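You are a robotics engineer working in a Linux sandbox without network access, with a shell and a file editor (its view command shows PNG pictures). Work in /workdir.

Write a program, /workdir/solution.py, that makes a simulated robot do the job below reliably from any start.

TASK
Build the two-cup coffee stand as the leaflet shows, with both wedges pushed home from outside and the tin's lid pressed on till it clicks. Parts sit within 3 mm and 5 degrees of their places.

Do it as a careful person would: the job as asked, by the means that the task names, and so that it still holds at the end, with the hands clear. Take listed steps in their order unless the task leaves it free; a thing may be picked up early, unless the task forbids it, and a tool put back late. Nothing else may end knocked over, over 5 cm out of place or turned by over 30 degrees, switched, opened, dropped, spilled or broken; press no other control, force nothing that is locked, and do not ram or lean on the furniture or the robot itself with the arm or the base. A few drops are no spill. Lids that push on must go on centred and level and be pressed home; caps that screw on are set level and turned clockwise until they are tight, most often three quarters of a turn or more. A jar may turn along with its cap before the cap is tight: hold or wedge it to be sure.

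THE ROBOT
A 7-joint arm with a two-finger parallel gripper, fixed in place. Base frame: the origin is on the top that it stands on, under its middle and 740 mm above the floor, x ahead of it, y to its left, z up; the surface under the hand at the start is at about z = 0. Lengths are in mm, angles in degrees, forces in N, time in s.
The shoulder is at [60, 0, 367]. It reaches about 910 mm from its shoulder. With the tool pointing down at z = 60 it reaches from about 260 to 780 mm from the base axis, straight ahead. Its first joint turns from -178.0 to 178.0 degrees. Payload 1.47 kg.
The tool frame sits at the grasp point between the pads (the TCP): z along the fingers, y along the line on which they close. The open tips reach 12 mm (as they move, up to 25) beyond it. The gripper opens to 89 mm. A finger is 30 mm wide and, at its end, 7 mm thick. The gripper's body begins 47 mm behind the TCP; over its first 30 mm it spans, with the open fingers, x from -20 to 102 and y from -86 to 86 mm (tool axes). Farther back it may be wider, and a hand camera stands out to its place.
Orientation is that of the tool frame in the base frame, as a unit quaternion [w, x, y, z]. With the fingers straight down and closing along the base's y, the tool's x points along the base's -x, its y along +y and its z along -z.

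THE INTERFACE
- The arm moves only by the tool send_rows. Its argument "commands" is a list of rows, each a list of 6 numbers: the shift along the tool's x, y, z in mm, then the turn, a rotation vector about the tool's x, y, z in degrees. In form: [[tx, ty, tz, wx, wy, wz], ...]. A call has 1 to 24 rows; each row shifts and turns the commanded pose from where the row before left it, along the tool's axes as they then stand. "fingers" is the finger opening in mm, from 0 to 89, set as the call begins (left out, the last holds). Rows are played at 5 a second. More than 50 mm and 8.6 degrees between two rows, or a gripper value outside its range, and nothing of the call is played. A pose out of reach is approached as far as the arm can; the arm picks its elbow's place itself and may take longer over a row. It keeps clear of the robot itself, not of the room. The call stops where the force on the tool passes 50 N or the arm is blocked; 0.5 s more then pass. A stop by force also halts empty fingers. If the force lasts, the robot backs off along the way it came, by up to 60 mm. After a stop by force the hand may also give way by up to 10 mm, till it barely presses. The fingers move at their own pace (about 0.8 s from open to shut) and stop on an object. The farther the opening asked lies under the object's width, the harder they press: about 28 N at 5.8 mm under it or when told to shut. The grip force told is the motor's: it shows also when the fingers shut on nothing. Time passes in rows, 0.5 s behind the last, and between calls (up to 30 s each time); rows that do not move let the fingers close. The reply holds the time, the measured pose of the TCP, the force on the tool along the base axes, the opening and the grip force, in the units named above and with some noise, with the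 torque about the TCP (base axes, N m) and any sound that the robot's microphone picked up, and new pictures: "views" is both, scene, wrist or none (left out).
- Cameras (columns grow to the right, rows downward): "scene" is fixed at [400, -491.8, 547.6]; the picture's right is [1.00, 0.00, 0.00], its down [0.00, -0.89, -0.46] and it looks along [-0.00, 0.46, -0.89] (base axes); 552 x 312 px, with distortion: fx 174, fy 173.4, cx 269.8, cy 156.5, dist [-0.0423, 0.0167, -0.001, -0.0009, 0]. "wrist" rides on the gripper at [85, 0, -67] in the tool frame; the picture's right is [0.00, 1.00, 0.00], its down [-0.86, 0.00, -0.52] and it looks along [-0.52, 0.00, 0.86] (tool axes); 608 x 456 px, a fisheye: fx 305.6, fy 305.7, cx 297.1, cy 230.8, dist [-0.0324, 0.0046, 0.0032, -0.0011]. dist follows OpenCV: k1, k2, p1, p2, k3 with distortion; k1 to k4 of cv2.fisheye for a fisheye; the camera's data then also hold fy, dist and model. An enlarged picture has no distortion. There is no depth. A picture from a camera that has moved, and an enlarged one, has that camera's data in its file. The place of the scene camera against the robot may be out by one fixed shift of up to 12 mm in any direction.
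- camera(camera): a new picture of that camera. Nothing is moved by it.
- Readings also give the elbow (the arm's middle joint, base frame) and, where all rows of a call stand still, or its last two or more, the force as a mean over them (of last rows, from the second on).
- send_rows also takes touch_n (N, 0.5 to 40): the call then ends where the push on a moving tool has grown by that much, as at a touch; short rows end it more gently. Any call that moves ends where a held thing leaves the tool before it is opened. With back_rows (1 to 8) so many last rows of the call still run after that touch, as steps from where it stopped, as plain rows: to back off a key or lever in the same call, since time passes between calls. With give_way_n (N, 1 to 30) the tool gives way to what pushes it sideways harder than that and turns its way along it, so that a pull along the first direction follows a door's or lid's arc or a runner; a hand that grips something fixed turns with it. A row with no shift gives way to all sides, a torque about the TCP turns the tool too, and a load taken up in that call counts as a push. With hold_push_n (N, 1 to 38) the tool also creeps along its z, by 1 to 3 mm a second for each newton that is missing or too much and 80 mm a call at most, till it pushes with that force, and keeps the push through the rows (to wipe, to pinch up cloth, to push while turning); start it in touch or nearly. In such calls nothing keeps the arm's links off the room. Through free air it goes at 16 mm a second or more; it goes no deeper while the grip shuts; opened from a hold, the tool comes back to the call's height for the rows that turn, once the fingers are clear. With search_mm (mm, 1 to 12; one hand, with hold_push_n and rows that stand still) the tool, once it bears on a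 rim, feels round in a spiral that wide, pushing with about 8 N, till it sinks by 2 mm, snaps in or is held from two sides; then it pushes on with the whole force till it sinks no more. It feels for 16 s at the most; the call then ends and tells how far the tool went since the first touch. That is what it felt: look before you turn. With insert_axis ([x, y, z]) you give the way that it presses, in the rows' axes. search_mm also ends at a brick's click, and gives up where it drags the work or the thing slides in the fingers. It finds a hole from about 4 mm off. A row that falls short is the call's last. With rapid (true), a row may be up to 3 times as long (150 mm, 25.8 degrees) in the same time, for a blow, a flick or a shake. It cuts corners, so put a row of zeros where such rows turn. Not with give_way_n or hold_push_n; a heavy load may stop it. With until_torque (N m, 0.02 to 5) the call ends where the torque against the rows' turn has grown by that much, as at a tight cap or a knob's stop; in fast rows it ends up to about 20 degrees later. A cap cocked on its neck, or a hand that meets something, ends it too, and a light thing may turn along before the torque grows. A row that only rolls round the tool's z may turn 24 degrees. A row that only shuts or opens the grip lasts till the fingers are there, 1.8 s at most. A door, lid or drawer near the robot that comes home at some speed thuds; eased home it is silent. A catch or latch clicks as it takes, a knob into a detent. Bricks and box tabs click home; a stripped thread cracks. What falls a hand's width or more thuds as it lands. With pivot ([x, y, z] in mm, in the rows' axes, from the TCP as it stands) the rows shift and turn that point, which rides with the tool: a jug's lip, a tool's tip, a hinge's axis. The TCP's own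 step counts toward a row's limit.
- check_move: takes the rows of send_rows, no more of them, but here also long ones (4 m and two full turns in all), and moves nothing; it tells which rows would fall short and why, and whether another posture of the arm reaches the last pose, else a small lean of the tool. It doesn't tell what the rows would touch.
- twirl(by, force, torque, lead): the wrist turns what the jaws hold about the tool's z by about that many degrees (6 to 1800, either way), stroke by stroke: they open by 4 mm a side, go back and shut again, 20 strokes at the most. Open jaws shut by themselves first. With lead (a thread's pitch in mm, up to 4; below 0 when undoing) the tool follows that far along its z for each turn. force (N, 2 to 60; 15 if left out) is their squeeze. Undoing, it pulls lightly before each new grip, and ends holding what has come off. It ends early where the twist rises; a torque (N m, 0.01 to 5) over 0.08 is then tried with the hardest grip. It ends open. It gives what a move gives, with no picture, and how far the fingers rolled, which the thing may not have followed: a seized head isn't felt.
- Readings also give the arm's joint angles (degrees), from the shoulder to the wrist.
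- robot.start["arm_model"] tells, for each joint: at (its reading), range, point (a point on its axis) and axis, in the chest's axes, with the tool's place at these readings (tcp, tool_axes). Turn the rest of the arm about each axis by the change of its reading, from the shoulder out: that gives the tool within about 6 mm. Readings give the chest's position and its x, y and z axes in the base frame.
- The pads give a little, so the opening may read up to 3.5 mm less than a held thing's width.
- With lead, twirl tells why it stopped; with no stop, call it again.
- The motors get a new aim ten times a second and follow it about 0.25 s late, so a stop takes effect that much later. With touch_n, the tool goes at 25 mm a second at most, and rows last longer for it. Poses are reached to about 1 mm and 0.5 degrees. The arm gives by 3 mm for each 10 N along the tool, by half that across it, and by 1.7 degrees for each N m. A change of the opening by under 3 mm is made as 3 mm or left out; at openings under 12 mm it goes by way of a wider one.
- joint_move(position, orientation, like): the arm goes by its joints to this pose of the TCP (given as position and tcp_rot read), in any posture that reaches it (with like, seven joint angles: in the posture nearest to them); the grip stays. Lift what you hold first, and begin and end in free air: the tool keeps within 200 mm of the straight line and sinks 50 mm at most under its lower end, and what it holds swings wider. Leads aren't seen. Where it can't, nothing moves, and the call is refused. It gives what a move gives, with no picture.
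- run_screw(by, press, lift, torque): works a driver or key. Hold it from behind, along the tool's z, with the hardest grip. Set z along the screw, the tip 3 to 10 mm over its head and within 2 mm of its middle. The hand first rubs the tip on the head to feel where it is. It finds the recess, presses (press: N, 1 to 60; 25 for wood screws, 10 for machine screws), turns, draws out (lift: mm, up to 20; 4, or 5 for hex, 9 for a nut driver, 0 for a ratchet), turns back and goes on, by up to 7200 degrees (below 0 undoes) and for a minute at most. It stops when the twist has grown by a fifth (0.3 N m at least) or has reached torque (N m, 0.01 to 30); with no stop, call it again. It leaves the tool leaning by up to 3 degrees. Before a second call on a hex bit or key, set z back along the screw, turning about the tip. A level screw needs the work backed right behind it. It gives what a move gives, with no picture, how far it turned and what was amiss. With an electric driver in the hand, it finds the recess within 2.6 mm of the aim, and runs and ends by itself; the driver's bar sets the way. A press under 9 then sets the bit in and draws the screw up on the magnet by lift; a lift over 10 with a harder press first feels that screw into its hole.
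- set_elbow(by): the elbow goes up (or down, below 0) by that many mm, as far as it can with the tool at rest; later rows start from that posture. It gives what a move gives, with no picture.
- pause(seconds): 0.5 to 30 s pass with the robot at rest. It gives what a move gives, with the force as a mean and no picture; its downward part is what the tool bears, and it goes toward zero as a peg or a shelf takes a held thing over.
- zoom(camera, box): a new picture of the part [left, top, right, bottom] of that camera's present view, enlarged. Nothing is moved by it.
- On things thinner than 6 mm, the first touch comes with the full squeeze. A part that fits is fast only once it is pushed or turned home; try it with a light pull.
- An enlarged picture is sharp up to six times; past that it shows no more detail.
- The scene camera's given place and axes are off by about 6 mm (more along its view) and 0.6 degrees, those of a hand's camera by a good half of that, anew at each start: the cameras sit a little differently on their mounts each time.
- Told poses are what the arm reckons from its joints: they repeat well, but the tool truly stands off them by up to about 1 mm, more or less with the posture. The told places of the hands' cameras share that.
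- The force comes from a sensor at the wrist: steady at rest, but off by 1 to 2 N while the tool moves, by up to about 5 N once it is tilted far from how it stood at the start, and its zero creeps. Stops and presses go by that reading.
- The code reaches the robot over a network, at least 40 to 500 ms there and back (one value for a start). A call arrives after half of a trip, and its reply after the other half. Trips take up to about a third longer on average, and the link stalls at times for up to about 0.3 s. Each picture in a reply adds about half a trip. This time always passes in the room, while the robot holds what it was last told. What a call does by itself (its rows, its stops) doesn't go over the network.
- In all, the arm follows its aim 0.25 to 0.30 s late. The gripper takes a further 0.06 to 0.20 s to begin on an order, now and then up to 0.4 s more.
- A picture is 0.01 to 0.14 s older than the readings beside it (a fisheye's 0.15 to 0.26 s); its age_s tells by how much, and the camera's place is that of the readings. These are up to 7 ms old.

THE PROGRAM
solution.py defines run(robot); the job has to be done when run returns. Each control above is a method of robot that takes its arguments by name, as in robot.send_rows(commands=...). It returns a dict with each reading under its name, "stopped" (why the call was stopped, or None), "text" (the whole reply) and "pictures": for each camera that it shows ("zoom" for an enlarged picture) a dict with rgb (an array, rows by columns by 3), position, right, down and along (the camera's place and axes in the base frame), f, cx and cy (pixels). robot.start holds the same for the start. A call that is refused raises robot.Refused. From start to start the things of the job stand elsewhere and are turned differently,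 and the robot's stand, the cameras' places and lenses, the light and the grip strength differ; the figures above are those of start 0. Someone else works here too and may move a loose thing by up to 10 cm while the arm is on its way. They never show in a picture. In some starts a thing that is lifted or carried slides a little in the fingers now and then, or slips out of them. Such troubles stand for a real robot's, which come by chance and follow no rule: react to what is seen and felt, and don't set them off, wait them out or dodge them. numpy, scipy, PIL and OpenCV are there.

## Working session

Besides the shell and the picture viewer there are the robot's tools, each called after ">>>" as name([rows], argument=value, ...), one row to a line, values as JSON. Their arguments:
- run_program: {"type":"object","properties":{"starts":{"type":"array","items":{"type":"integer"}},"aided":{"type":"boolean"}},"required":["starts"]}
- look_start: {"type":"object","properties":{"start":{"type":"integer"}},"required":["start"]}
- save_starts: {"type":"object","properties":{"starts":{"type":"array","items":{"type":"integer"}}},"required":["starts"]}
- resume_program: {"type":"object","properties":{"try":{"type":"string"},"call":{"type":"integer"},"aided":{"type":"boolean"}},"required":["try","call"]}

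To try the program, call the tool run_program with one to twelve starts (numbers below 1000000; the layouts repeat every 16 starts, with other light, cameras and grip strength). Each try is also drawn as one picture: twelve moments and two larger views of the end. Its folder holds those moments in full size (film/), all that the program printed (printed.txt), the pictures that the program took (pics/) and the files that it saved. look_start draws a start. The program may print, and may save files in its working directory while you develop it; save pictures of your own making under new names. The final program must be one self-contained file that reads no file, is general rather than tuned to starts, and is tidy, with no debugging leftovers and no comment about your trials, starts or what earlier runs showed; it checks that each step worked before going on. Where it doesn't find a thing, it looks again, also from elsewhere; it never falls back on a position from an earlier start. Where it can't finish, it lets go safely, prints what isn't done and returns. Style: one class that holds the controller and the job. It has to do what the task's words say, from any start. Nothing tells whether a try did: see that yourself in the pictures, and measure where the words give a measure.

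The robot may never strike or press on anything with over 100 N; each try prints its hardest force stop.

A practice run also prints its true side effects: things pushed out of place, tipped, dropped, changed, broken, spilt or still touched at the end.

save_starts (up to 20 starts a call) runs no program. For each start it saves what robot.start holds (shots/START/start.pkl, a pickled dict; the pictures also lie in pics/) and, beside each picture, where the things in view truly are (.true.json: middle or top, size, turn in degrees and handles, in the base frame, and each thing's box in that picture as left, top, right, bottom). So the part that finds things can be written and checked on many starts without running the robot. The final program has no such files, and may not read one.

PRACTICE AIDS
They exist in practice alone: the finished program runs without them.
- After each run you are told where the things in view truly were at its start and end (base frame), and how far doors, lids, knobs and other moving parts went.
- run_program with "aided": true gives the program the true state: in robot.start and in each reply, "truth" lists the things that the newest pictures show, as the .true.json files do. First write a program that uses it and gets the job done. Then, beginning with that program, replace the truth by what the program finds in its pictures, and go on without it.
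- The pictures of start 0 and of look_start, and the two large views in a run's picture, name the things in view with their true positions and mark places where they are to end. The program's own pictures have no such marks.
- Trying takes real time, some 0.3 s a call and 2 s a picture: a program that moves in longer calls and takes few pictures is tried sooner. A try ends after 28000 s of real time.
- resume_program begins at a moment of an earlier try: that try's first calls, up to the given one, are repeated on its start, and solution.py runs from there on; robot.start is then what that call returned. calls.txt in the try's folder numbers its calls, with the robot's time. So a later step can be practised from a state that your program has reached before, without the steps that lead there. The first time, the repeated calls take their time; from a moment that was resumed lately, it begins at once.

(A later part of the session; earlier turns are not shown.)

```bash
cd /workdir; cat src/b2_colour.py; sed -n 1,250p src/c_class.py
```

```text
# ---------------------------------------------------------------- colours

def grid(xs, ys, z):
    return np.array([(x, y, z) for x in xs for y in ys], float)


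def border(x0, x1, y0, y1, z):
    return np.vstack([grid(np.linspace(x0, x1, 2 + int(x1 - x0) // 10), (y0, y1), z),
                      grid((x0, x1), np.linspace(y0, y1, 2 + int(y1 - y0) // 10), z)])


def discs(radii, z, middles=((0, 0),)):
    return np.vstack([ring(radius, z, x, y, 24) for radius in radii for x, y in middles])


CELL = 2.5
CELLS = np.stack(np.meshgrid(np.arange(-150, 750, CELL), np.arange(-900, 700, CELL), indexing="ij"), -1)
RESTS_AT = {"base": BASE_TOP, "full parts rack": 12, "full sock rack": 110}
SOCK_HOLES = ((0, -43), (0, 43))
COLOURS = {"dish": "white", "cup": "blue", "tin": "red", "scoop": "yellow", "lid": "yellow", "upright": "red",
           "rail": "green", "board": "red", "wedge": "yellow", "crest": "yellow", "collar": "yellow", "sock": "white"}

# How a kind looks from above: a colour, how much it counts for or against the kind, and level points to test it at.
LOOKS = {
    "base": [("red", 0.5, border(-63, 63, -160, 160, BASE_TOP)), ("red", 0.4, border(-30, 0, -120, 120, BASE_TOP)),
             ("red", -0.8, border(-72, 72, -170, 170, BASE_TOP)),
             ("dark", 0.2, grid((14, 22, 30), (-68, -62, 132, 138), BASE_TOP))],
    "board": [("red", 1, border(-53, 53, -125, 125, 14)), ("red", -0.7, border(-63, 63, -135, 135, 14)),
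              ("red", -0.5, discs((10, 20), 14, ((-15.5, -45), (-15.5, 45))))],
    "dish": [("white", 1, discs((10, 20, 27), 8)), ("white", -1, discs((41,), 8))],
    "cup": [("blue", 0.7, discs((26.5,), 57)), ("blue", 0.4, grid((-35, -40, -45), (0,), 44)),
            ("blue", -0.6, discs((8, 16), 57)), ("blue", -0.3, grid((-39, -45), (-9, 9), 44))],
    "tin": [("red", 1, discs((25.5,), 61)), ("red", -1, discs((8, 16), 61)), ("red", -0.3, discs((34,), 61))],
    "lid": [("yellow", 1, discs((8, 16, 24), 10)), ("yellow", -1, discs((34,), 10))],
    "collar": [("yellow", 1, discs((26.5,), 21)), ("yellow", -1, discs((7, 14), 21)), ("yellow", -0.5, discs((36,), 21))],
    "wedge": [("yellow", 0.6, grid(range(2, 33, 5), (-2, 2), 8)), ("yellow", 0.4, grid((-12, -4), (-4, 4), 21)),
              ("yellow", -1.5, border(-24, 43, -15, 15, 10))],
    "full parts rack": [("green", 0.6, grid((0,), range(-120, 121, 10), 55)),
                        ("green", -0.4, grid((-14, 14), range(-120, 121, 10), 55)),
                        ("green", -0.3, grid((0,), (-140, -134, 134, 140), 55)),
                        ("yellow", 0.3, grid((70,), range(-70, -9, 10), 55)), ("yellow", 0.2, border(15, 95, -135, -5, 21))],
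    "full sock rack": [("white", 0.6, discs((23,), 114, SOCK_HOLES)), ("white", -0.6, discs((8, 34), 114, SOCK_HOLES)),
                       ("yellow", 0.3, border(-30, 30, -95, 95, 110)),
                       ("yellow", 0.2, grid(range(-75, -44, 6), (-43, 43), 119))],
}


def colour_maps(rgb):
    """How much each pixel of a whole picture has of each colour, judged against the table's grey."""
    image = np.log(rgb.astype(np.float32) + 8)
    middle = image[20:300:4, 100:-100:4].reshape(-1, 3)
    greyest = middle[np.ptp(middle, axis=1) - 0.3 * np.minimum(middle[:, 1], 4.6) < -1.05]
    image -= np.median(greyest if len(greyest) else middle, axis=0)
    light = image[..., 1]
    red, blue = image[..., 0] - light, image[..., 2] - light
    hue, strength = np.degrees(np.arctan2(blue, red)), np.hypot(red, blue)

    def rising(value, low, high):
        return np.clip((value - low) / (high - low), 0, 1)

    def tint(middle, width, full):
        return np.exp(-(wrap(hue - middle) / width) ** 4) * rising(strength, 0.4 * full, full)

    return {"red": tint(-12, 25, 0.35), "yellow": tint(-65, 20, 0.3), "blue": tint(110, 40, 0.18),
            "green": tint(-165, 30, 0.3), "dark": rising(-light, 0.9, 1.4),
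            "white": tint(-30, 45, 0.045) * rising(light, -0.05, 0.15) * rising(-strength, -0.32, -0.22)}


def open_pixels(view, things):
    """Where a whole picture shows neither the hand nor one of the things."""
    def paint_out(shape, T):
        for piece in shape.pieces:
            pixels = project(view.lens, view.camera, apply(T, piece))
            cv2.fillConvexPoly(mask, cv2.convexHull(pixels.round().astype(np.int32)), 0)

    mask = np.zeros(view.rgb.shape[:2], np.float32)
    cv2.circle(mask, (round(view.lens["cx"]), round(view.lens["cy"])), round(0.96 * view.lens["f"]), 1, -1)
    paint_out(hand_shape(round(view.width), False), view.tool)
    mask = cv2.erode(mask, np.ones((15, 15)))
    for thing in things:
        paint_out(thing.shape, thing.T)
    return mask


def colour_layer(views, masks, colour, z):
    """How much of a colour the views show at a height over each cell of the table; steep views count most."""
    points, total, weights = np.dstack([CELLS, np.full(CELLS.shape[:2], z)]), 0, 0
    for view, mask in zip(views, masks):
        pixels = project(view.lens, view.camera, points)
        weight = sample(mask, pixels) * inside(view, pixels, 2) * unit(view.camera[:3, 3] - points)[..., 2] ** 6
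        total, weights = total + weight * sample(view.colours[colour], pixels), weights + weight
    return (total / (weights + 0.01)).astype(np.float32)


def likely_poses(kind, views, known):
    """Where whole pictures show the colours of a kind, apart from the known things; the likeliest pose first."""
    masks = [open_pixels(view, known) for view in views]
    looks = [(colour_layer(views, masks, colour, points[0, 2]), weight, points) for colour, weight, points in LOOKS[kind]]
    half = int(max(norm(points[:, :2], axis=1).max() for _, _, points in looks) / CELL) + 1

    def score_map(yaw):
        scores = 0
        for layer, weight, points in looks:
            kernel = np.zeros((2 * half + 1, 2 * half + 1), np.float32)
            cells = np.round(apply(pose(yaw=yaw), points)[:, :2] / CELL).astype(int) + half
            np.add.at(kernel, tuple(cells.T), weight / len(points))
            scores = scores + cv2.filter2D(layer, -1, kernel, borderType=cv2.BORDER_CONSTANT)
        return scores

    def misfit(place):
        T = pose(*(place[:2] - CELLS[0, 0]), yaw=place[2])
        return -sum(weight * sample(layer, apply(T, points)[None, :, 1::-1] / CELL).mean() for layer, weight, points in looks)

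    best, yaws = np.zeros((2, *CELLS.shape[:2]))
    for yaw in (0,) if kind in ROUND else range(0, 360, 6 if half > 40 else 12):
        scores = score_map(yaw)
        yaws[scores > best] = yaw
        best = np.maximum(best, scores)
    for _ in range(4):
        cell = np.unravel_index(best.argmax(), best.shape)
        if best[cell] < 0.45:
            return
        place = np.r_[CELLS[cell], yaws[cell]]
        best[norm(CELLS - place[:2], axis=2) < 0.7 * CELL * half] = 0
        place = minimize(misfit, place, method="Nelder-Mead",
                         options={"initial_simplex": place + 2 * np.eye(4, 3, -1), "xatol": 0.2, "fatol": 1e-3}).x
        yield pose(*place[:2], RESTS_AT.get(kind, 0), place[2])


def level_under(point, things):
    """The height of the table, or of the flat thing, that lies under a point."""
    tops = [(highest(thing.shape, thing.T), thing) for thing in things if thing.kind in FLAT]
    return max([0] + [top for top, thing in tops if top < point[2] + 1
                      and depth_outside(apply(inv(thing.T), [[*point[:2], top - 2]]), thing.shape.planes[0]) < 0])


def patches(kind, views, known):
    """Where whole pictures show a patch of a kind's colour that is no known thing, on the table or on a flat thing."""
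    shape, found = SHAPES[kind], []
    height = min(apply(rest, shape.middle)[2] for rest in rests(kind))
    for level in [0] + [highest(thing.shape, thing.T) for thing in known if thing.kind in FLAT]:
        masks = [open_pixels(view, [thing for thing in known if highest(thing.shape, thing.T) > level + 1]) for view in views]
        layer = np.uint8(colour_layer(views, masks, COLOURS[kind], level + height) > 0.4)
        layer = cv2.morphologyEx(cv2.morphologyEx(layer, cv2.MORPH_OPEN, np.ones((2, 2))), cv2.MORPH_CLOSE, np.ones((5, 5)))
        count, labels = cv2.connectedComponents(layer)
        for label in range(1, count):
            cells = CELLS[labels == label]
            middle, radius = cv2.minEnclosingCircle(cells.astype(np.float32))
            point = np.r_[middle, level]
            sizable = len(cells) * CELL ** 2 > 4 * shape.radius and 0.3 < radius / shape.radius < 1.6
            if sizable and level_under(point, known) == level:
                found.append(point)
    return found


class CoffeeStand:
    """The controller and the job."""

    def __init__(self, robot):
        self.robot = robot
        model = robot.start["arm_model"]
        chest = np.array(robot.start["chest position"], float)
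        self.arm = Record(axes=unit(np.array(model["axis"], float)), points=np.array(model["point"]) + chest,
                          at=np.array(model["at"]), limits=np.array(model["range"]), tool=pose(*(model["tcp"] + chest)))
        self.arm.tool[:3, :3] = Rotation.from_matrix(np.array(model["tool_axes"]).T).as_matrix()
        self.sounds = []
        self.note(robot.start)
        self.aim = self.tool
        self.fisheye = robot.start["pictures"]["wrist"]
        self.mount = inv(self.tool) @ camera_pose(self.fisheye)
        self.calibrated = False
        self.camera_error = np.zeros(6)
        self.surroundings = [self.thing("robot", pose())]
        self.things = []
        self.base = None
        self.clutter = 260
        self.held = None

    @staticmethod
    def thing(kind, T):
        """A thing at the pose T. Its place is told from the base; its seat is where it was put in, so many times."""
        return Record(kind=kind, shape=SHAPES[kind], T=T, place=None, seat=None, tries=0)

    # ------------------------------------------------------------ the arm's reach

    def forward(self, joints):
        """The tool's pose at these joint angles, and a point on each joint's axis and its direction."""
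        T, points, axes = np.eye(4), [], []
        turns = Rotation.from_rotvec(self.arm.axes * (joints - self.arm.at)[:, None], degrees=True).as_matrix()
        for axis, point, turn in zip(self.arm.axes, self.arm.points, turns):
            points.append(apply(T, point))
            axes.append(T[:3, :3] @ axis)
            link = np.eye(4)
            link[:3, :3], link[:3, 3] = turn, point - turn @ point
            T = T @ link
        return T @ self.arm.tool, np.array(points), np.array(axes)

    def posture(self, T):
        """Joint angles for a pose, with the elbow up and room left at every joint; None where there are none."""
        low, high = self.arm.limits.T
        wrist = apply(T, [0, 0, -247]) - SHOULDER
        bearing = np.degrees(np.arctan2(wrist[1], wrist[0]))
        joints = np.array([bearing, 0, 0, 125, 0, 45, wrap(bearing + 90 - yaw_of(T @ pose(yaw=90)) + 180)])
        joints = np.clip(joints, low + 10, high - 10)
        for _ in range(40):
            tool, points, axes = self.forward(joints)
            error = np.r_[T[:3, 3] - tool[:3, 3], 3.5 * untwist(T @ inv(tool))[3:]]
            jacobian = np.radians(np.vstack([np.cross(axes, tool[:3, 3] - points).T, 200 * axes.T]))
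            wish = np.array([*joints[:2], 0, *joints[3:6], np.clip(joints[6], low[6] + 25, high[6] - 25)])
            weight = np.where(wish != joints, 0.01, 0)
            step = np.linalg.solve(jacobian.T @ jacobian + np.diag(weight + 0.004),
                                   jacobian.T @ error + weight * (wish - joints))
            joints = np.clip(joints + step * min(1, 20 / np.abs(step).max()), low, high)
            if np.abs(step).max() < 0.2:
                break
        roomy = (np.minimum(joints - low, high - joints) > [10, 10, 10, 6, 60, 10, 12]).all()
        unfolded = norm((points[5] - SHOULDER)[:2]) > 145 and joints[3] > 44
        return joints if roomy and unfolded and norm(error) < 2 else None

    def within_reach(self, T):
        """The pose, moved to or from the shoulder as far as the arm needs, and turned a little if that is not enough."""
        outward = unit((T[:3, 3] - SHOULDER) * [1, 1, 0])
        if norm((T[:3, 3] - SHOULDER)[:2]) > 450:
            outward = -outward
        for turn in (0, 15, -15):
            for way in range(0, 200, 30 if turn else 15):
                near = shifted(turned(T, pose(*T[:3, 3]), turn), way * outward)
                if self.posture(near) is not None:
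                    return near
        return None

    def room(self, shape, T, others, enough=25):
        """The least gap between a shape and the other things."""
        for other in self.surroundings + others:
            enough = gap(shape, T, other.shape, other.T, enough)
        return enough

    def others(self, part):
        return [thing for thing in self.things if thing is not part]

    # ------------------------------------------------------------ moves

    def note(self, reply):
        w, x, y, z = reply["tcp_rot"]
        self.tool = pose(*reply["position"])
        self.tool[:3, :3] = Rotation.from_quat([x, y, z, w]).as_matrix()
        self.width = reply["gripper_width"]
        self.force = np.array(reply["force"], float)
        self.reply = reply
        self.sounds.append(reply.get("heard"))

    def send(self, rows, **options):
        self.note(self.robot.send_rows(commands=rows, **options))
        self.carry_along()

    def carry_along(self):
        """Keeps the held part's pose up to date, and notices when it has left the fingers."""
        if self.held:
            self.held.part.T = self.tool @ self.held.T
            if self.width < self.held.width - max(2.5, 0.3 * self.held.width):
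                part = self.held.part
                part.T, self.held, self.aim = self.held.origin, None, self.tool
                raise RuntimeError(f"the {part.kind} slipped out of the fingers")

    def move(self, goal, touch=None, pace=40):
        """Moves straight to the goal, with touch only till the push has grown by so much. True if it got there."""
        start, rows = self.aim, rows_along(self.aim, goal, pace) + [[0.0] * 6]
        for first in range(0, len(rows), 24):
            self.send(rows[first:first + 24], **({"touch_n": touch} if touch else {}))
            if self.reply["stopped"] or norm(self.tool[:3, 3] - goal[:3, 3]) > 6 and first + 24 >= len(rows):
                way = goal[:3, 3] - start[:3, 3]
                self.aim = between(start, goal, np.clip((self.tool - start)[:3, 3] @ way / (way @ way + 1e-9), 0, 1))
                if norm((self.aim - self.tool)[:3, 3]) > 3:
                    self.aim = self.tool
                return False
        self.aim = goal
        return True

    def go(self, goal, touch=None, pace=40):
        """A move through what should be free air."""
        start = self.aim
        if goal is None:
            raise RuntimeError("a pose is out of reach")
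        if not self.move(goal, touch, pace):
            reason = self.reply["stopped"] or "out of reach"
            self.move(between(self.aim, start, min(1, 15 / (norm((start - self.aim)[:3, 3]) + 1e-9))))
            raise RuntimeError(f"a move ended early: {reason}")

    def feasible(self, rows):
        return "fall short" not in self.robot.check_move(commands=rows)["text"]

    def fingers(self, opening):
        self.send([[0.0] * 6] * 2, fingers=float(np.clip(opening, 0, 89)))

    def hang(self, T):
        """How far the hand and what it holds reach below the TCP."""
        points = hand_shape(20).corners
        if self.held:
            points = np.vstack([points, apply(self.held.T, self.held.part.shape.corners)])
        return T[2, 3] - apply(T, points)[:, 2].min()

    def travel(self, goal):
        """Goes to a pose in free air, over everything that stands near the way."""
        if goal is None:
            raise RuntimeError("a pose is out of reach")
        start, way, height = self.aim[:2, 3], (goal - self.aim)[:2, 3], self.clutter
        for thing in self.others(self.held and self.held.part):
            middle = apply(thing.T, thing.shape.middle)[:2]
            nearest = start + way * np.clip((middle - start) @ way / (way @ way + 1e-9), 0, 1)
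            if norm(middle - nearest) < 170 + thing.shape.radius:
                height = max(height, highest(thing.shape, thing.T))
        height += 35 + max(self.hang(self.aim), self.hang(goal))
        up, over = (self.within_reach(raised(T, max(0, height - T[2, 3]))) for T in (self.aim, goal))
        if up is not None and up[2, 3] > self.aim[2, 3] + 1:
            self.go(up)
        self.swing(over)
        if norm(over - goal) > 0.01:
            self.go(goal)

    def swing(self, goal, tries=2):
        """Goes by the joints; where the arm finds no way, in two halves."""
        joints = None if goal is None else self.posture(goal)
        if joints is None:
            raise RuntimeError("a pose is out of reach")
        x, y, z, w = Rotation.from_matrix(goal[:3, :3]).as_quat()
        try:
            self.note(self.robot.joint_move(position=goal[:3, 3].tolist(), orientation=[w, x, y, z], like=joints.tolist()))
        except self.robot.Refused as refusal:
            if norm((goal - self.aim)[:3, 3]) < 250 and self.feasible(rows_along(self.aim, goal, 150)):
                self.go(goal, pace=30)
                return
            if not tries:
                raise RuntimeError(f"the arm finds no way: {refusal}") from None
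            half = self.forward((joints + self.reply["joint angles"]) / 2)[0]
            half = self.within_reach(raised(half, max(0, min(goal[2, 3], self.aim[2, 3]) - half[2, 3])))
            if half is not None:
                self.swing(half, tries - 1)
            self.swing(goal, tries - 1)
            return
        self.aim = self.tool if self.reply["stopped"] else goal
        self.carry_along()
        if self.reply["stopped"]:
            raise RuntimeError(f"a move ended early: {self.reply['stopped']}")

    # ------------------------------------------------------------ looking

    def snap(self, centre=None, radius=None):
        """A picture of the wrist camera: the whole, or enlarged to show so much round a point."""
        if centre is None:
            picture = self.robot.camera(camera="wrist")["pictures"]["wrist"]
        else:
            camera = self.tool @ self.mount @ twist(self.camera_error)
            height, width = self.fisheye["rgb"].shape[:2]
            half = np.clip(self.fisheye["f"] * np.arctan(radius / norm(centre - camera[:3, 3])), 30, 200)
            u, v = np.clip(project(self.fisheye, camera, centre), half, [width - 1 - half, height - 1 - half])
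            corners = [int(u - half), int(v - half), int(u + half), int(v + half)]
            picture = self.robot.zoom(camera="wrist", box=corners)["pictures"]["zoom"]
        told = camera_pose(picture)
        return Record(lens=picture, rgb=picture["rgb"], log=np.log(picture["rgb"].astype(np.float32) + 25), told=told,
                      camera=told @ twist(self.camera_error), width=self.width,
                      tool=told @ inv(self.mount) if self.calibrated else self.tool)

    def close_up(self, part, margin=8):
        return self.snap(apply(part.T, part.shape.middle), part.shape.radius + margin)

    def viewpoint(self, point, yaw, lean, distance):
        """The tool's pose that shows a point from so far, a little over the picture's middle."""
        T = pointing_down(yaw, lean)
        sight = (T @ self.mount)[:3, :3] @ [0, -0.17, 0.985]
        return shifted(T, point - distance * sight - apply(T, self.mount[:3, 3]))

    def lookout(self, point, side=0):
        """The tool's pose that has the camera high over a point, with side more to one side; None if out of reach."""
        offset = point - SHOULDER
        bearing, reach = np.degrees(np.arctan2(offset[1], offset[0])), norm(offset[:2])
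        lean = np.interp(reach, [150, 450, 800], [10, -15, -40]) if not side else np.interp(reach, [500, 800], [0, -20])
        goal = self.viewpoint(point, bearing + 180 + side, lean, 330)
        for height in (260, 300, 340):
            T = self.within_reach(raised(goal, max(0, height + self.hang(goal) - goal[2, 3])))
            if T is not None and self.room(hand_shape(89), T, [], 15) >= 15:
                return T
        return None

    def views_of(self, point, radius):
        """Enlarged pictures of what lies round a point, from two sides that show it."""
        def screened(goal):
            eye = apply(goal, self.mount[:3, 3])
            return any(hidden(apply(inv(thing.T), [point + 20 * unit(eye - point)]), apply(inv(thing.T), eye), planes, 0)[0]
                       for thing in self.surroundings + self.things for planes in thing.shape.planes)

        views, goals = [], [self.lookout(point, side) for side in (40, -40, 100, -100, 0, 150, -150)]
        for goal in sorted((goal for goal in goals if goal is not None), key=screened)[:2]:
            self.travel(goal)
            views.append(self.snap(point, radius))
        return views

    def blockers(self, part, view):
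        hand = hand_shape(round(view.width + (2 if self.held else 0)), False)
        return [(hand, view.tool, 1.5)] + [(other.shape, other.T, 0.7) for other in self.others(part)]

    def fit(self, part, T, views, frame, spread, doubts=(1.5, 1, 0.7, 0.5, 0.35, 0.3), finger_views=()):
        """Moves a pose till the part's edges lie on those of the views; gives it and how well they then match.
```

```bash
cd /workdir; sed -n 250,480p src/c_class.py
```

```text
        The pose changes in the axes of frame, in each of its six ways by about spread at most.
        With views of the open fingers, the camera's place on the hand is fitted too.
        """
        start, change, error, calibrate = T, np.zeros(6), self.camera_error.copy(), bool(finger_views)
        stiffness = 1 / np.maximum(np.r_[spread, np.array([8, 8, 8, 1, 1, 1]) * calibrate], 1e-4) ** 2
        for turn, doubt in enumerate(doubts):
            if turn % 3 == 0:
                outlines = [(view, 1, *outline(part.shape, T, view, self.blockers(part, view))) for view in views]
                outlines += [(view, 0, *outline(FINGERTIPS, view.tool, view, [])) for view in finger_views]
            slopes, offsets, strengths, weights = [], [], [], []
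            for view, moves, points, across, along in outlines:
                if len(points) < 25:
                    continue
                at = T if moves else view.tool
                points, across, along = apply(at, points), across @ at[:3, :3].T, along @ at[:3, :3].T
                offset, strength = edge_offsets(view, points, across, along, doubt)
                slopes.append(np.hstack([moves * levers(points, across, frame), -levers(points, across, view.camera)]))
                offsets.append(offset)
                strengths.append(strength)
                weights.append(np.full(len(points), (400 if moves else 1200) / len(points)))
            if not slopes:
                return start, 0.0
            slopes, (offsets, strengths, weights) = np.vstack(slopes), map(np.concatenate, (offsets, strengths, weights))
            weights *= strengths / (strengths + 0.1) * np.exp(-0.5 * (offsets / doubt) ** 2)
            step = np.zeros(12)
            for _ in range(4):
                trust = weights / (1 + ((offsets - slopes @ step) / (0.5 * doubt)) ** 2)
                step = np.linalg.solve(slopes.T @ (slopes * trust[:, None]) + np.diag(stiffness),
                                       slopes.T @ (trust * offsets) - stiffness * np.r_[change, error * calibrate])
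            change += step[:6]
            T = frame @ twist(change) @ inv(frame) @ start
            if calibrate:
                self.camera_error = error = error + step[6:]
                for view in [*views, *finger_views]:
                    view.camera = view.told @ twist(error)
        matched = np.clip(strengths / 0.045 - 1, 0, 1) * (np.abs(offsets - slopes @ step) < 0.4)
        return T, evenly(slopes[:, [0, 1, 5]]) @ matched

    def search(self, part, views, seeds, frame, reach, step=1, colour=None):
        """The poses of a part that lies like one of the seeds, but shifted in frame's xy plane; the likeliest first."""
        steps, middle, found = np.arange(-reach, reach + 0.1, step), apply(seeds[0], part.shape.middle), []
        shifts = grid(steps, steps, 0)[:, :2]
        sights = [(view, self.blockers(part, view) if step < 2 else [],
                   *edge_maps(view, norm(middle - view.camera[:3, 3]) / view.lens["f"] / step, colour)) for view in views]
        for T in seeds:
            scores = np.mean([edge_scores(part.shape, T, *sight, frame, shifts) for sight in sights], axis=0)
            scores -= 0.03 * norm(shifts, axis=1) / reach
            for rank in range(2):
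                best = scores.argmax()
                found.append((scores[best] - 0.03 * rank, shifted(T, frame[:3, :2] @ shifts[best])))
                scores[norm(shifts - shifts[best], axis=1) < 2.5 * step] = -1
        return [T for _, T in sorted(found, key=lambda pair: -pair[0])]

    def measure(self, part, view, reach=0, turns=(0,), spread=(3, 3, 0, 0, 0, 3), frame=None, least=0.42):
        """Updates a part's pose from a view, searching so far round it. False if its edges are not there."""
        frame = pose(*apply(part.T, part.shape.middle)) if frame is None else frame
        seeds = [turned(part.T, frame, turn) for turn in turns]
        starts = self.search(part, [view], seeds, frame, reach)[:3 + len(seeds)] if reach else []
        fits = [self.fit(part, T, [view], frame, spread) for T in [part.T] + starts]
        T, score = max(fits, key=lambda fit: fit[1] + 0.02 * (fit is fits[0]))
        self.last_fit = Record(T=T, share=score)
        if score < least:
            return False
        part.T = T
        return True

    def calibrate(self):
        """Finds how the camera truly sits on the hand, from views of the fingers and of the base all round."""
        base, views, finger_views = self.base, [], []
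        offset = base.T[:3, 3] - SHOULDER
        bearing = np.degrees(np.arctan2(offset[1], offset[0]))
        for side, lean, distance in ((-125, -20, 330), (-50, 0, 350), (15, 20, 380), (115, -15, 340)):
            goal = self.within_reach(self.viewpoint(base.T[:3, 3], bearing + 180 + side, lean, distance))
            if goal is None:
                continue
            self.travel(goal)
            self.fingers(89)
            views += [self.snap(apply(base.T, [0, y, 0]), 112) for y in (-80, 80)]
            finger_views.append(self.snap())
        self.mount = twist(np.mean([untwist(inv(view.tool) @ view.told) for view in finger_views]
                                   + [untwist(self.mount)], axis=0))
        for view in finger_views:
            view.tool = view.told @ inv(self.mount)
        best = Record(share=0, T=base.T, error=np.zeros(6))
        for start in (pose(), pose(), pose(4, 4), pose(-4, -4), pose(4, -4), pose(-4, 4)):
            T, share = self.fit(base, best.T @ start, views, best.T, (20, 20, 0.2, 0, 0, 5),
                                (5, 5, 4, 3, 3, 2, 2, 1.5, 1, 1, 0.7, 0.5, 0.4, 0.3, 0.3), finger_views)
            if share > best.share + 0.01:
                best = Record(share=share, T=pose(*T[:2, 3], BASE_TOP, yaw_of(T)), error=self.camera_error)
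            if best.share > 0.7 and start[0, 3]:
                break
        self.last_fit = best
        self.calibrated = best.share > 0.45
        base.T, self.camera_error = best.T, best.error * self.calibrated
        return self.calibrated

    # ------------------------------------------------------------ finding

    def scan(self, points, side=0):
        """Whole pictures from over these points of the table."""
        views = []
        self.fingers(89)
        for point in points:
            goal = self.lookout(np.r_[point, 0], side)
            if goal is not None:
                self.travel(goal)
                views.append(self.snap())
                views[-1].colours = colour_maps(views[-1].rgb)
        return views

    def confirm(self, part):
        """Looks from above whether a part is about where it is thought to be, and measures it."""
        if not self.calibrated:
            return self.calibrate()
        goal = self.lookout(apply(part.T, part.shape.middle))
        if goal is None:
            return False
        self.travel(goal)
        turns = np.array(TURNS.get(part.kind, (0, 1.5, -1.5)))
        turns = np.r_[turns, turns + 180] if part.kind == "wedge" else turns
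        return self.measure(part, self.close_up(part, 22), reach=12, turns=turns, least=0.25 if part.kind in RACKS else 0.42)

    def discover(self, kind, views):
        """Finds a standing thing by its colours, in the views or else in new ones, and makes sure of it by its edges."""
        part = self.thing(kind, pose())
        self.base = self.base or part
        for side in (None, 0, 60, -60):
            views = views if side is None else self.scan(SCAN, side)
            for view in views:
                view.camera = view.told @ twist(self.camera_error)
            for part.T in likely_poses(kind, views, self.things):
                if self.confirm(part):
                    return part
        raise RuntimeError(f"the {kind} is nowhere to be seen")

    def survey(self):
        """Finds the base, the two racks with what they hold, and the loose parts."""
        views = self.scan(SCAN)
        self.things.append(self.discover("base", views))
        for name, held in RACKS.items():
            rack = self.discover(name, views)
            self.things += [self.thing(kind, rack.T @ place) for kind, place in held]
        self.surroundings.append(self.thing("leaflet and wall", self.things[1].T))
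        self.clutter = 120
        for kind in LOOSE:
            self.things.append(self.discover(kind, views))
        self.map_table()

    def map_table(self):
        """Notes where there is known to be table: among all the things, and among the small loose ones."""
        small = [ring(40, 0, *thing.T[:2, 3], 8) for thing in self.things if thing.kind in LOOSE[1:]]
        every = small + [apply(thing.T, thing.shape.corners) for thing in self.things]
        self.table, self.field = (np.insert(ConvexHull(np.vstack(points)[:, :2]).equations, 2, 0, 1) for points in (every, small))

    def judge(self, part, start, views, tilt):
        """Fits a pose, free to tilt by about so much, to the views; gives how well it shows in each, and the pose."""
        frame, scores = pose(*apply(start, part.shape.middle)), []
        T = self.fit(part, start, views, frame, (3, 3, 0.7 * tilt, tilt, tilt, 4), (2, 2, 1.5, 1.5, 1, 1, 0.7, 0.5, 0.35))[0]
        for view in views:
            shown, whole = (len(outline(part.shape, T, view, blockers)[0]) for blockers in (self.blockers(part, view), []))
            score = self.fit(part, T, [view], frame, (0.7, 0.7, 0, 0, 0, 0), (0.7, 0.5, 0.35, 0.3))[1]
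            scores.append(score * min(1, 0.4 + shown / (whole + 1)))
        possible = lowest(part.shape, T) > -5 and (part.kind != "board" or tilt_of(T) < 90)
        return possible * (min(scores) + np.mean(scores)) / 2, T

    def any_attitude(self, part, views, point, reach):
        """The likeliest poses of a part that lies or leans anyhow near a point, by a search from coarse to fine."""
        def varied(T):
            middle = pose(*apply(T, shape.middle))
            T = middle @ twist(step * np.r_[0, 0, 1.2, [80 / shape.radius] * 3] * chance.normal(size=6)) @ inv(middle) @ T
            if step > 2 and chance.random() < 0.4:
                T = T @ pose(yaw=chance.uniform(0, 360))
            return raised(T, max(0, -2 - lowest(shape, T)))

        shape, chance = part.shape, np.random.default_rng(0)
        seeds = [grounded(shape, twist(np.r_[0, 0, 0, turn])) for turn in Rotation.random(4000, chance).as_rotvec(degrees=True)]
        seeds = sorted(seeds, key=lambda T: apply(T, shape.centre)[2] * chance.uniform(0.3, 1))[:1500]
        seeds = [shifted(T, point + [0, 0, chance.uniform(0, 20)]) for T in seeds]
        for step, keep in ((5, 60), (4, 40), (3, 25), (2, 12), (1.5, 10)):
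            best = []
            for T in self.search(part, views, seeds, pose(), reach, step, COLOURS[part.kind]):
                if len(best) < keep and all(np.abs(apply(T - other, shape.corners)).max() > 2 * step for other in best):
                    best.append(T)
            seeds, reach = best + [varied(T) for T in best for _ in range(18)], 2 * step
        return best

    def make_out(self, part, point, seeds, reach, anyhow=False):
        """The pose of a part that lies near a point like one of the seeds, or else anyhow, and how well it shows."""
        views, fits = self.views_of(point, part.shape.radius + reach + 25 * anyhow + 5), [(0, None)]
        if len(views) == 2:
            fits += [self.judge(part, T, views, 1) for T in self.search(part, views, seeds, pose(), reach)[:10]]
            if anyhow and max(score for score, _ in fits) < 0.72:
                starts = self.any_attitude(part, views, np.r_[point[:2], lowest(part.shape, seeds[0])], reach + 20)
                fits += [(score - 0.04, T) for score, T in (self.judge(part, T, views, 4) for T in starts)]
        self.last_fit = Record(views=views, fits=fits)
        return max(fits, key=lambda fit: fit[0])

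    def find_again(self, part, near, stood=True):
        """Finds a part that has fallen or been moved near a point: where it stood, in its seat, or lying anyhow.

        A doubtful match counts only once pictures from other sides have shown no better one.
        """
        for T in [part.T] * stood + ([] if part.place is None else [self.base.T @ part.place]):
            middle = apply(T, part.shape.middle)
            if norm((middle - near)[:2]) < 60 + part.shape.radius / 2:
                score, T = self.make_out(part, middle, [T], 8)
                if score > 0.5:
                    part.T = T
                    return
        yaws = np.linspace(0, 360, int(1.5 * part.shape.radius), endpoint=False)
        others, here, best = self.others(part), [near[:2]], (0, None)
        for points, side, enough in ((here, 0, 0.68), (here, 70, 0.6), (here, -70, 0.55), (SCAN, 0, 0.5), (SCAN, 60, 0.5),
                                     (SCAN, -60, 0.5)):
            places = patches(part.kind, self.scan(points, side), others)
            places = sorted(places, key=lambda place: norm((place - near)[:2]))[:4]
            if side == 70:
                places.append(np.r_[near[:2], level_under(near, others)])
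            for place in places:
                seeds = [pose(*place, yaw) @ rest for rest in rests(part.kind)
                         for yaw in (yaws[:1] if part.kind in ROUND and abs(rest[2, 2]) > 0.99 else yaws)]
                found = self.make_out(part, apply(seeds[0], part.shape.middle), seeds, 22, anyhow=True)
                best = max(best, found, key=lambda fit: fit[0])
                if best[0] > 0.68:
                    break
            if best[0] > enough:
                part.T = best[1]
                return
        raise RuntimeError(f"the {part.kind} is nowhere to be seen")
```

```bash
cd /workdir; sed -n 1,270p src/d_job.py
```

```text
    # ------------------------------------------------------------ planning

    def hover(self, T):
        """The pose from which the hand comes down to T."""
        return self.within_reach(T @ pose(z=-85))

    def grip_room(self, grip, T, others, opening=None):
        """The room that the hand has at the tool pose T and on its way there; below 0 where it cannot get there."""
        opened, shut = hand_shape(opening or grip.opening), hand_shape(grip.width)
        if lowest(shut, T) < 1 or apply(T, opened.pieces[-3])[:, 2].min() < 8:
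            return -1
        room = self.room(opened, T, others)
        if room < 0 or self.posture(T) is None or self.posture(T @ pose(z=-25)) is None:
            return -1
        hover = self.hover(T)
        if hover is None:
            return -1
        for shape, at in [(shut, T), (opened, T @ pose(z=-25))] + [(opened, raised(hover, by)) for by in (0, 70, 140)]:
            if room > 0:
                room = self.room(shape, at, others, room)
        return room

    def strain(self, T):
        """A cost for a wrist that is wound far round."""
        joints = self.posture(T)
        return np.inf if joints is None else max(0, abs(joints[6]) - 60) / 25

    def spin_for(self, part, grip):
        """The turn about its own axis that a part is best put in with, or None if the hand has no room there."""
        options, seat, fit = [], self.base.T @ part.place, FITS[part.kind]
        for spin in SPINS.get(part.kind, (0,)):
            T = raised(seat, grip.drop) @ pose(yaw=spin) @ grip.T
            over = raised(T, fit.depth + 45)
            if part.kind == "wedge":
                T, over = shifted(T, -14 * seat[:3, 0]), shifted(over, -46 * seat[:3, 0])
            room = self.grip_room(grip, T, self.others(part), grip.width + 6)
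            if room > 0.3 and self.posture(over) is not None:
                if not spin and part.kind not in ROUND:
                    return 0
                options.append((self.strain(T) - min(room, 12), spin))
        return min(options)[1] if options else None

    def choose_grip(self, part, refused):
        """The best grip for a part where it lies now; its spin is None if the part has to be set down again."""
        best, least = None, np.inf
        for grip in grips_for(part.kind, part.T):
            if grip.cost >= least:
                break
            if grip.number in refused or not fits_round(part.kind, grip):
                continue
            room = self.grip_room(grip, part.T @ grip.T, self.others(part))
            if room < 1:
                continue
            cost, grip.spin = grip.cost + 2 * max(0, 10 - room) + self.strain(part.T @ grip.T), None
            if cost < least and grip.final and part.place is not None:
                grip.spin = self.spin_for(part, grip)
                cost += 30 if grip.spin is None else 25 * (grip.spin != 0 and part.kind in FRONTED)
            if cost < least and grip.spin is None:
                cost += way_down(part.shape, part.T, grip)[1]
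            if cost < least:
                best, least = grip, cost
        if best is None:
            raise RuntimeError(f"the hand has no room to take the {part.kind}")
        return best

    def final_grips(self, part, T):
        """The grips that take a part which lies like T straight to its place."""
        return [grip for grip in grips_for(part.kind, T)
                if grip.final and (not grip.lean or tilt_of(T) > 45) and fits_round(part.kind, grip)
                and (part.place is None or part.kind in ROUND or self.spin_for(part, grip) is not None)]

    def with_stand(self, part):
        """The other things, and those that the finished stand will add."""
        return self.others(part) + [self.thing(kind, self.base.T @ place) for kind, place in STEPS]

    @staticmethod
    def spots(area, near, inner=230, step=20):
        """Points of an area of the table that are within easy reach, the nearest to a point first."""
        spots = grid(range(-300, 700, step), range(-800, 800, step), 0)
        reach = norm((spots - SHOULDER)[:, :2], axis=1)
        spots = spots[(depth_outside(spots, area) < 0) & (reach > inner) & (reach < 620), :2]
        return spots[np.argsort(norm(spots - near[:2], axis=1))]

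    def free_spot(self, part, grip, origin):
        """A pose on the table, near the origin, where a part can be put with this grip and taken again with a better."""
        others, crowd = self.others(part), self.with_stand(part)
        attitude = way_down(part.shape, origin, grip)[0]
        finals = self.final_grips(part, grounded(part.shape, attitude))
        for wanted in (45, 25, 12):
            for spot in self.spots(self.field, origin[:3, 3], 400):
                for turn in sorted(range(-150, 181, 30), key=abs):
                    T = pose(*spot, 0, turn) @ attitude
                    if self.room(part.shape, T, crowd, wanted) < wanted:
                        if part.shape.radius > 60:
                            continue
                        break
                    if self.grip_room(grip, T @ grip.T, others) > min(wanted, 10) - 2 and (not finals or any(
                            self.grip_room(final, T @ final.T, crowd) > min(wanted, 20) - 2 for final in finals)):
                        return T
        raise RuntimeError(f"there is no free spot for the {part.kind}")

    def drag_spot(self, part, grip, origin):
        """A pose on the table to which a part can be dragged with this grip, and where a better grip has room."""
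        others, finals = self.others(part), self.final_grips(part, origin)
        for wanted in (18, 10, 3):
            for spot in self.spots(self.table, origin[:3, 3], 230, 10)[:400]:
                T = pose(*spot, 0, yaw_of(origin))
                if (all(self.room(part.shape, between(origin, T, share), others) > share * wanted for share in (1, .6, .3))
                        and self.grip_room(grip, T @ grip.T, others) > 2
                        and any(self.grip_room(final, T @ final.T, others) > min(wanted, 10) for final in finals)):
                    return T
        raise RuntimeError(f"there is no free spot for the {part.kind}")

    # ------------------------------------------------------------ taking

    def pick(self, part):
        """Takes a part and lifts it clear."""
        refused, just_found = set(), False
        for _ in range(8):
            grip, planned = self.choose_grip(part, refused), part.T
            self.fingers(grip.opening)
            self.travel(self.hover(part.T @ grip.T))
            reach = 25 if part.kind == "board" else 8
            if not (self.measure(part, self.close_up(part, reach + 6), reach, TURNS.get(part.kind, (0,))) or just_found):
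                self.find_again(part, apply(part.T, part.shape.middle))
                just_found = apart(part.shape, part.T, planned) < 4
                continue
            if apart(part.shape, part.T, planned) > 6:
                continue
            hover, T = self.aim, part.T @ grip.T
            if not self.feasible(rows_along(hover, T @ pose(z=-25), 20) + rows_along(T @ pose(z=-25), T, 13)):
                refused.add(grip.number)
                continue
            there = self.move(T @ pose(z=-25), touch=4) and self.move(T, touch=4)
            if there and self.grasp(part, grip, just_found):
                if not self.dragged(part, grip):
                    self.lift(part)
                return
            self.fingers(grip.opening)
            self.move(T @ pose(z=min(-25, (inv(T) @ self.aim)[2, 3])))
            self.move(hover)
            self.look_round(part)
            just_found = apart(part.shape, part.T, planned) < 4
            if just_found and not there:
                refused.add(grip.number)
        raise RuntimeError(f"the {part.kind} could not be taken")

    @staticmethod
    def dragged(part, grip):
        """A board that cannot be lifted to its place from where it lies is dragged to where it can."""
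        return part.kind == "board" and grip.spin is None

    def look_round(self, part):
        """Measures a part and its loose neighbours anew."""
        near = apply(part.T, part.shape.middle)
        self.find_again(part, near)
        for other in self.others(part):
            middle = apply(other.T, other.shape.middle)
            if other.kind in LOOSE and other.seat is None and norm(middle - near) < 160 and not self.confirm(other):
                self.find_again(other, middle)

    def grasp(self, part, grip, just_found):
        """Shuts the fingers on the part if it is still between them."""
        planned = part.T
        seen = self.measure(part, self.close_up(part), spread=(1, 1, 0, 0, 0, 1), least=0.33)
        if not (seen or just_found) or apart(part.shape, part.T, planned) > 2.5:
            return False
        self.fingers(grip.width + 1.5 if self.dragged(part, grip) else 0)
        if not grip.width - 5.5 < self.width < grip.width + 2.5:
            return False
        in_hand = inv(self.tool) @ part.T
        in_hand[1, 3] -= (in_hand @ grip.T)[1, 3]
        in_hand = in_hand @ grip.aligned
        self.held, part.seat = Record(part=part, T=in_hand, width=self.width, grip=grip, origin=part.T), None
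        return True

    def lift(self, part):
        """Draws the held part out of where it stands, and backs away along the fingers."""
        in_slot = lowest(part.shape, part.T) > 2
        self.go(raised(self.aim, FITS[part.kind].depth + 10) if in_slot else self.aim @ pose(z=-25), touch=20, pace=8)
        self.go(self.within_reach(self.aim @ pose(z=-60)), pace=25)

    def measure_held(self):
        """Measures how the part sits in the fingers, where it may have slid or swung; gives how well it showed."""
        part, grip = self.held.part, self.held.grip
        view = self.close_up(part, 20)
        expected, pads = view.tool @ self.held.T, view.tool @ pose(z=tip_reach(grip.width) - 8, roll=90)
        part.T, best = self.fit(part, expected, [view], pads, (0.5, 0.5, 0.3, 0.2, 0.3, 0.3))
        first = best
        if best < 0.85:
            seeds = [turned(expected, pads, turn) for turn in (1.5, -1.5, *range(-21, 22, 3)) if turn]
            seeds += [expected @ pose(yaw=turn) for turn in range(-16, 17, 4) if turn and part.kind == "cup"]
            for start in self.search(part, [view], [expected], pads, 25) + self.search(part, [view], seeds, pads, 16)[:12]:
                T, score = self.fit(part, start, [view], pads, (1, 1, 0.3, 0.2, 0.3, 0.7))
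                change = T @ inv(expected)
                slide = apply(change, pads[:3, 3]) - pads[:3, 3]
                score -= 0.04 + 0.008 * (norm([*slide[:2], max(0, slide[2])]) + norm(untwist(change)[3:]))
                if score > max(best, 0.35):
                    part.T, best = T, score
        self.last_fit = Record(T=part.T, share=best, first=first, view=view, expected=expected, pads=pads)
        self.held.T = inv(view.tool) @ part.T
        return best

    def over_bare_table(self, goal):
        """The tool's pose, moved sideways till the camera has nothing but the table behind the held part."""
        part, others = self.held.part, self.others(self.held.part)
        eye, middle = apply(goal, self.mount[:3, 3]), apply(goal @ self.held.T, part.shape.middle)
        behind = eye + (middle - eye) * eye[2] / max(eye[2] - middle[2], 1)
        for wanted in (60, 40, 25):
            for spot in self.spots(self.table, behind):
                T = shifted(goal, np.r_[spot, 0] - behind * [1, 1, 0])
                if (self.room(SHAPES["dish"], pose(*spot), others, wanted) >= wanted and self.posture(T) is not None
                        and self.room(hand_shape(40), T, others) > 20 < self.room(part.shape, T @ self.held.T, others)):
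                    return T
        return goal

    def release(self):
        """Lets go, at first so little that the part comes to rest between the pads, and takes the hand back."""
        grip, self.held = self.held.grip, None
        self.send([[0.0] * 6] * 6, fingers=min(89, self.width + 3.1))
        self.fingers(grip.width + 7)
        self.go(self.aim @ pose(z=-25), pace=12)
        self.fingers(grip.opening)
        self.go(self.within_reach(self.aim @ pose(z=-55)))

    def fetch(self, part):
        """Sets the held part down at a free spot, more upright if it had fallen over."""
        origin = self.held.origin
        spot = self.free_spot(part, self.held.grip, origin)
        self.travel(self.hover(spot @ inv(self.held.T)))
        self.measure_held()
        self.go(spot @ inv(self.held.T) @ pose(z=-25), touch=4)
        self.set_down(spot)
        if tilt_of(origin) > 10:
            self.find_again(part, apply(part.T, part.shape.middle), stood=False)

    def drag(self, part):
        """Slides the board over the table, by the fingers loose in its holes or else by their tips pressed on its top."""
        origin, pressing = self.held.origin, self.held.grip.width > 80
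        way = (self.drag_spot(part, self.held.grip, origin) - origin)[:3, 3]
        if pressing:
            self.move(raised(self.aim, -8), touch=3, pace=2)
        self.move(raised(self.aim, -4 if pressing else 3.5))
        start = self.aim
        for share in np.linspace(0.25, 1, 4):
            self.move(shifted(start, share * way), touch=20 if pressing else 12, pace=10)
        if pressing:
            self.move(raised(self.aim, 12), pace=5)
        part.T = shifted(origin, (self.tool - start)[:3, 3] * [1, 1, 0])
        self.release()

    def set_down(self, T):
        """Lowers the held part till it stands at about this pose, and lets go."""
        part, goal = self.held.part, T @ inv(self.held.T)
        if self.move(raised(goal, 5), touch=4):
            self.move(raised(goal, -3), touch=3, pace=1.5)
        part.T = shifted(T, (part.T - T)[:3, 3] * [1, 1, 0])
        self.release()

    # ------------------------------------------------------------ putting in

    def holder(self, kind, place):
        """The thing on the stand that takes a kind at a place."""
        parts = [thing for thing in self.things if thing.kind == HOLDERS.get(kind) and thing.place is not None]
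        return min(parts, key=lambda part: norm((part.place - place)[:3, 3]), default=self.base)

    def seat_of(self, part):
        """Where a part has to go, measured on what it goes into."""
        nominal, holder, was = self.base.T @ part.place, self.holder(part.kind, part.place), self.base.T
```

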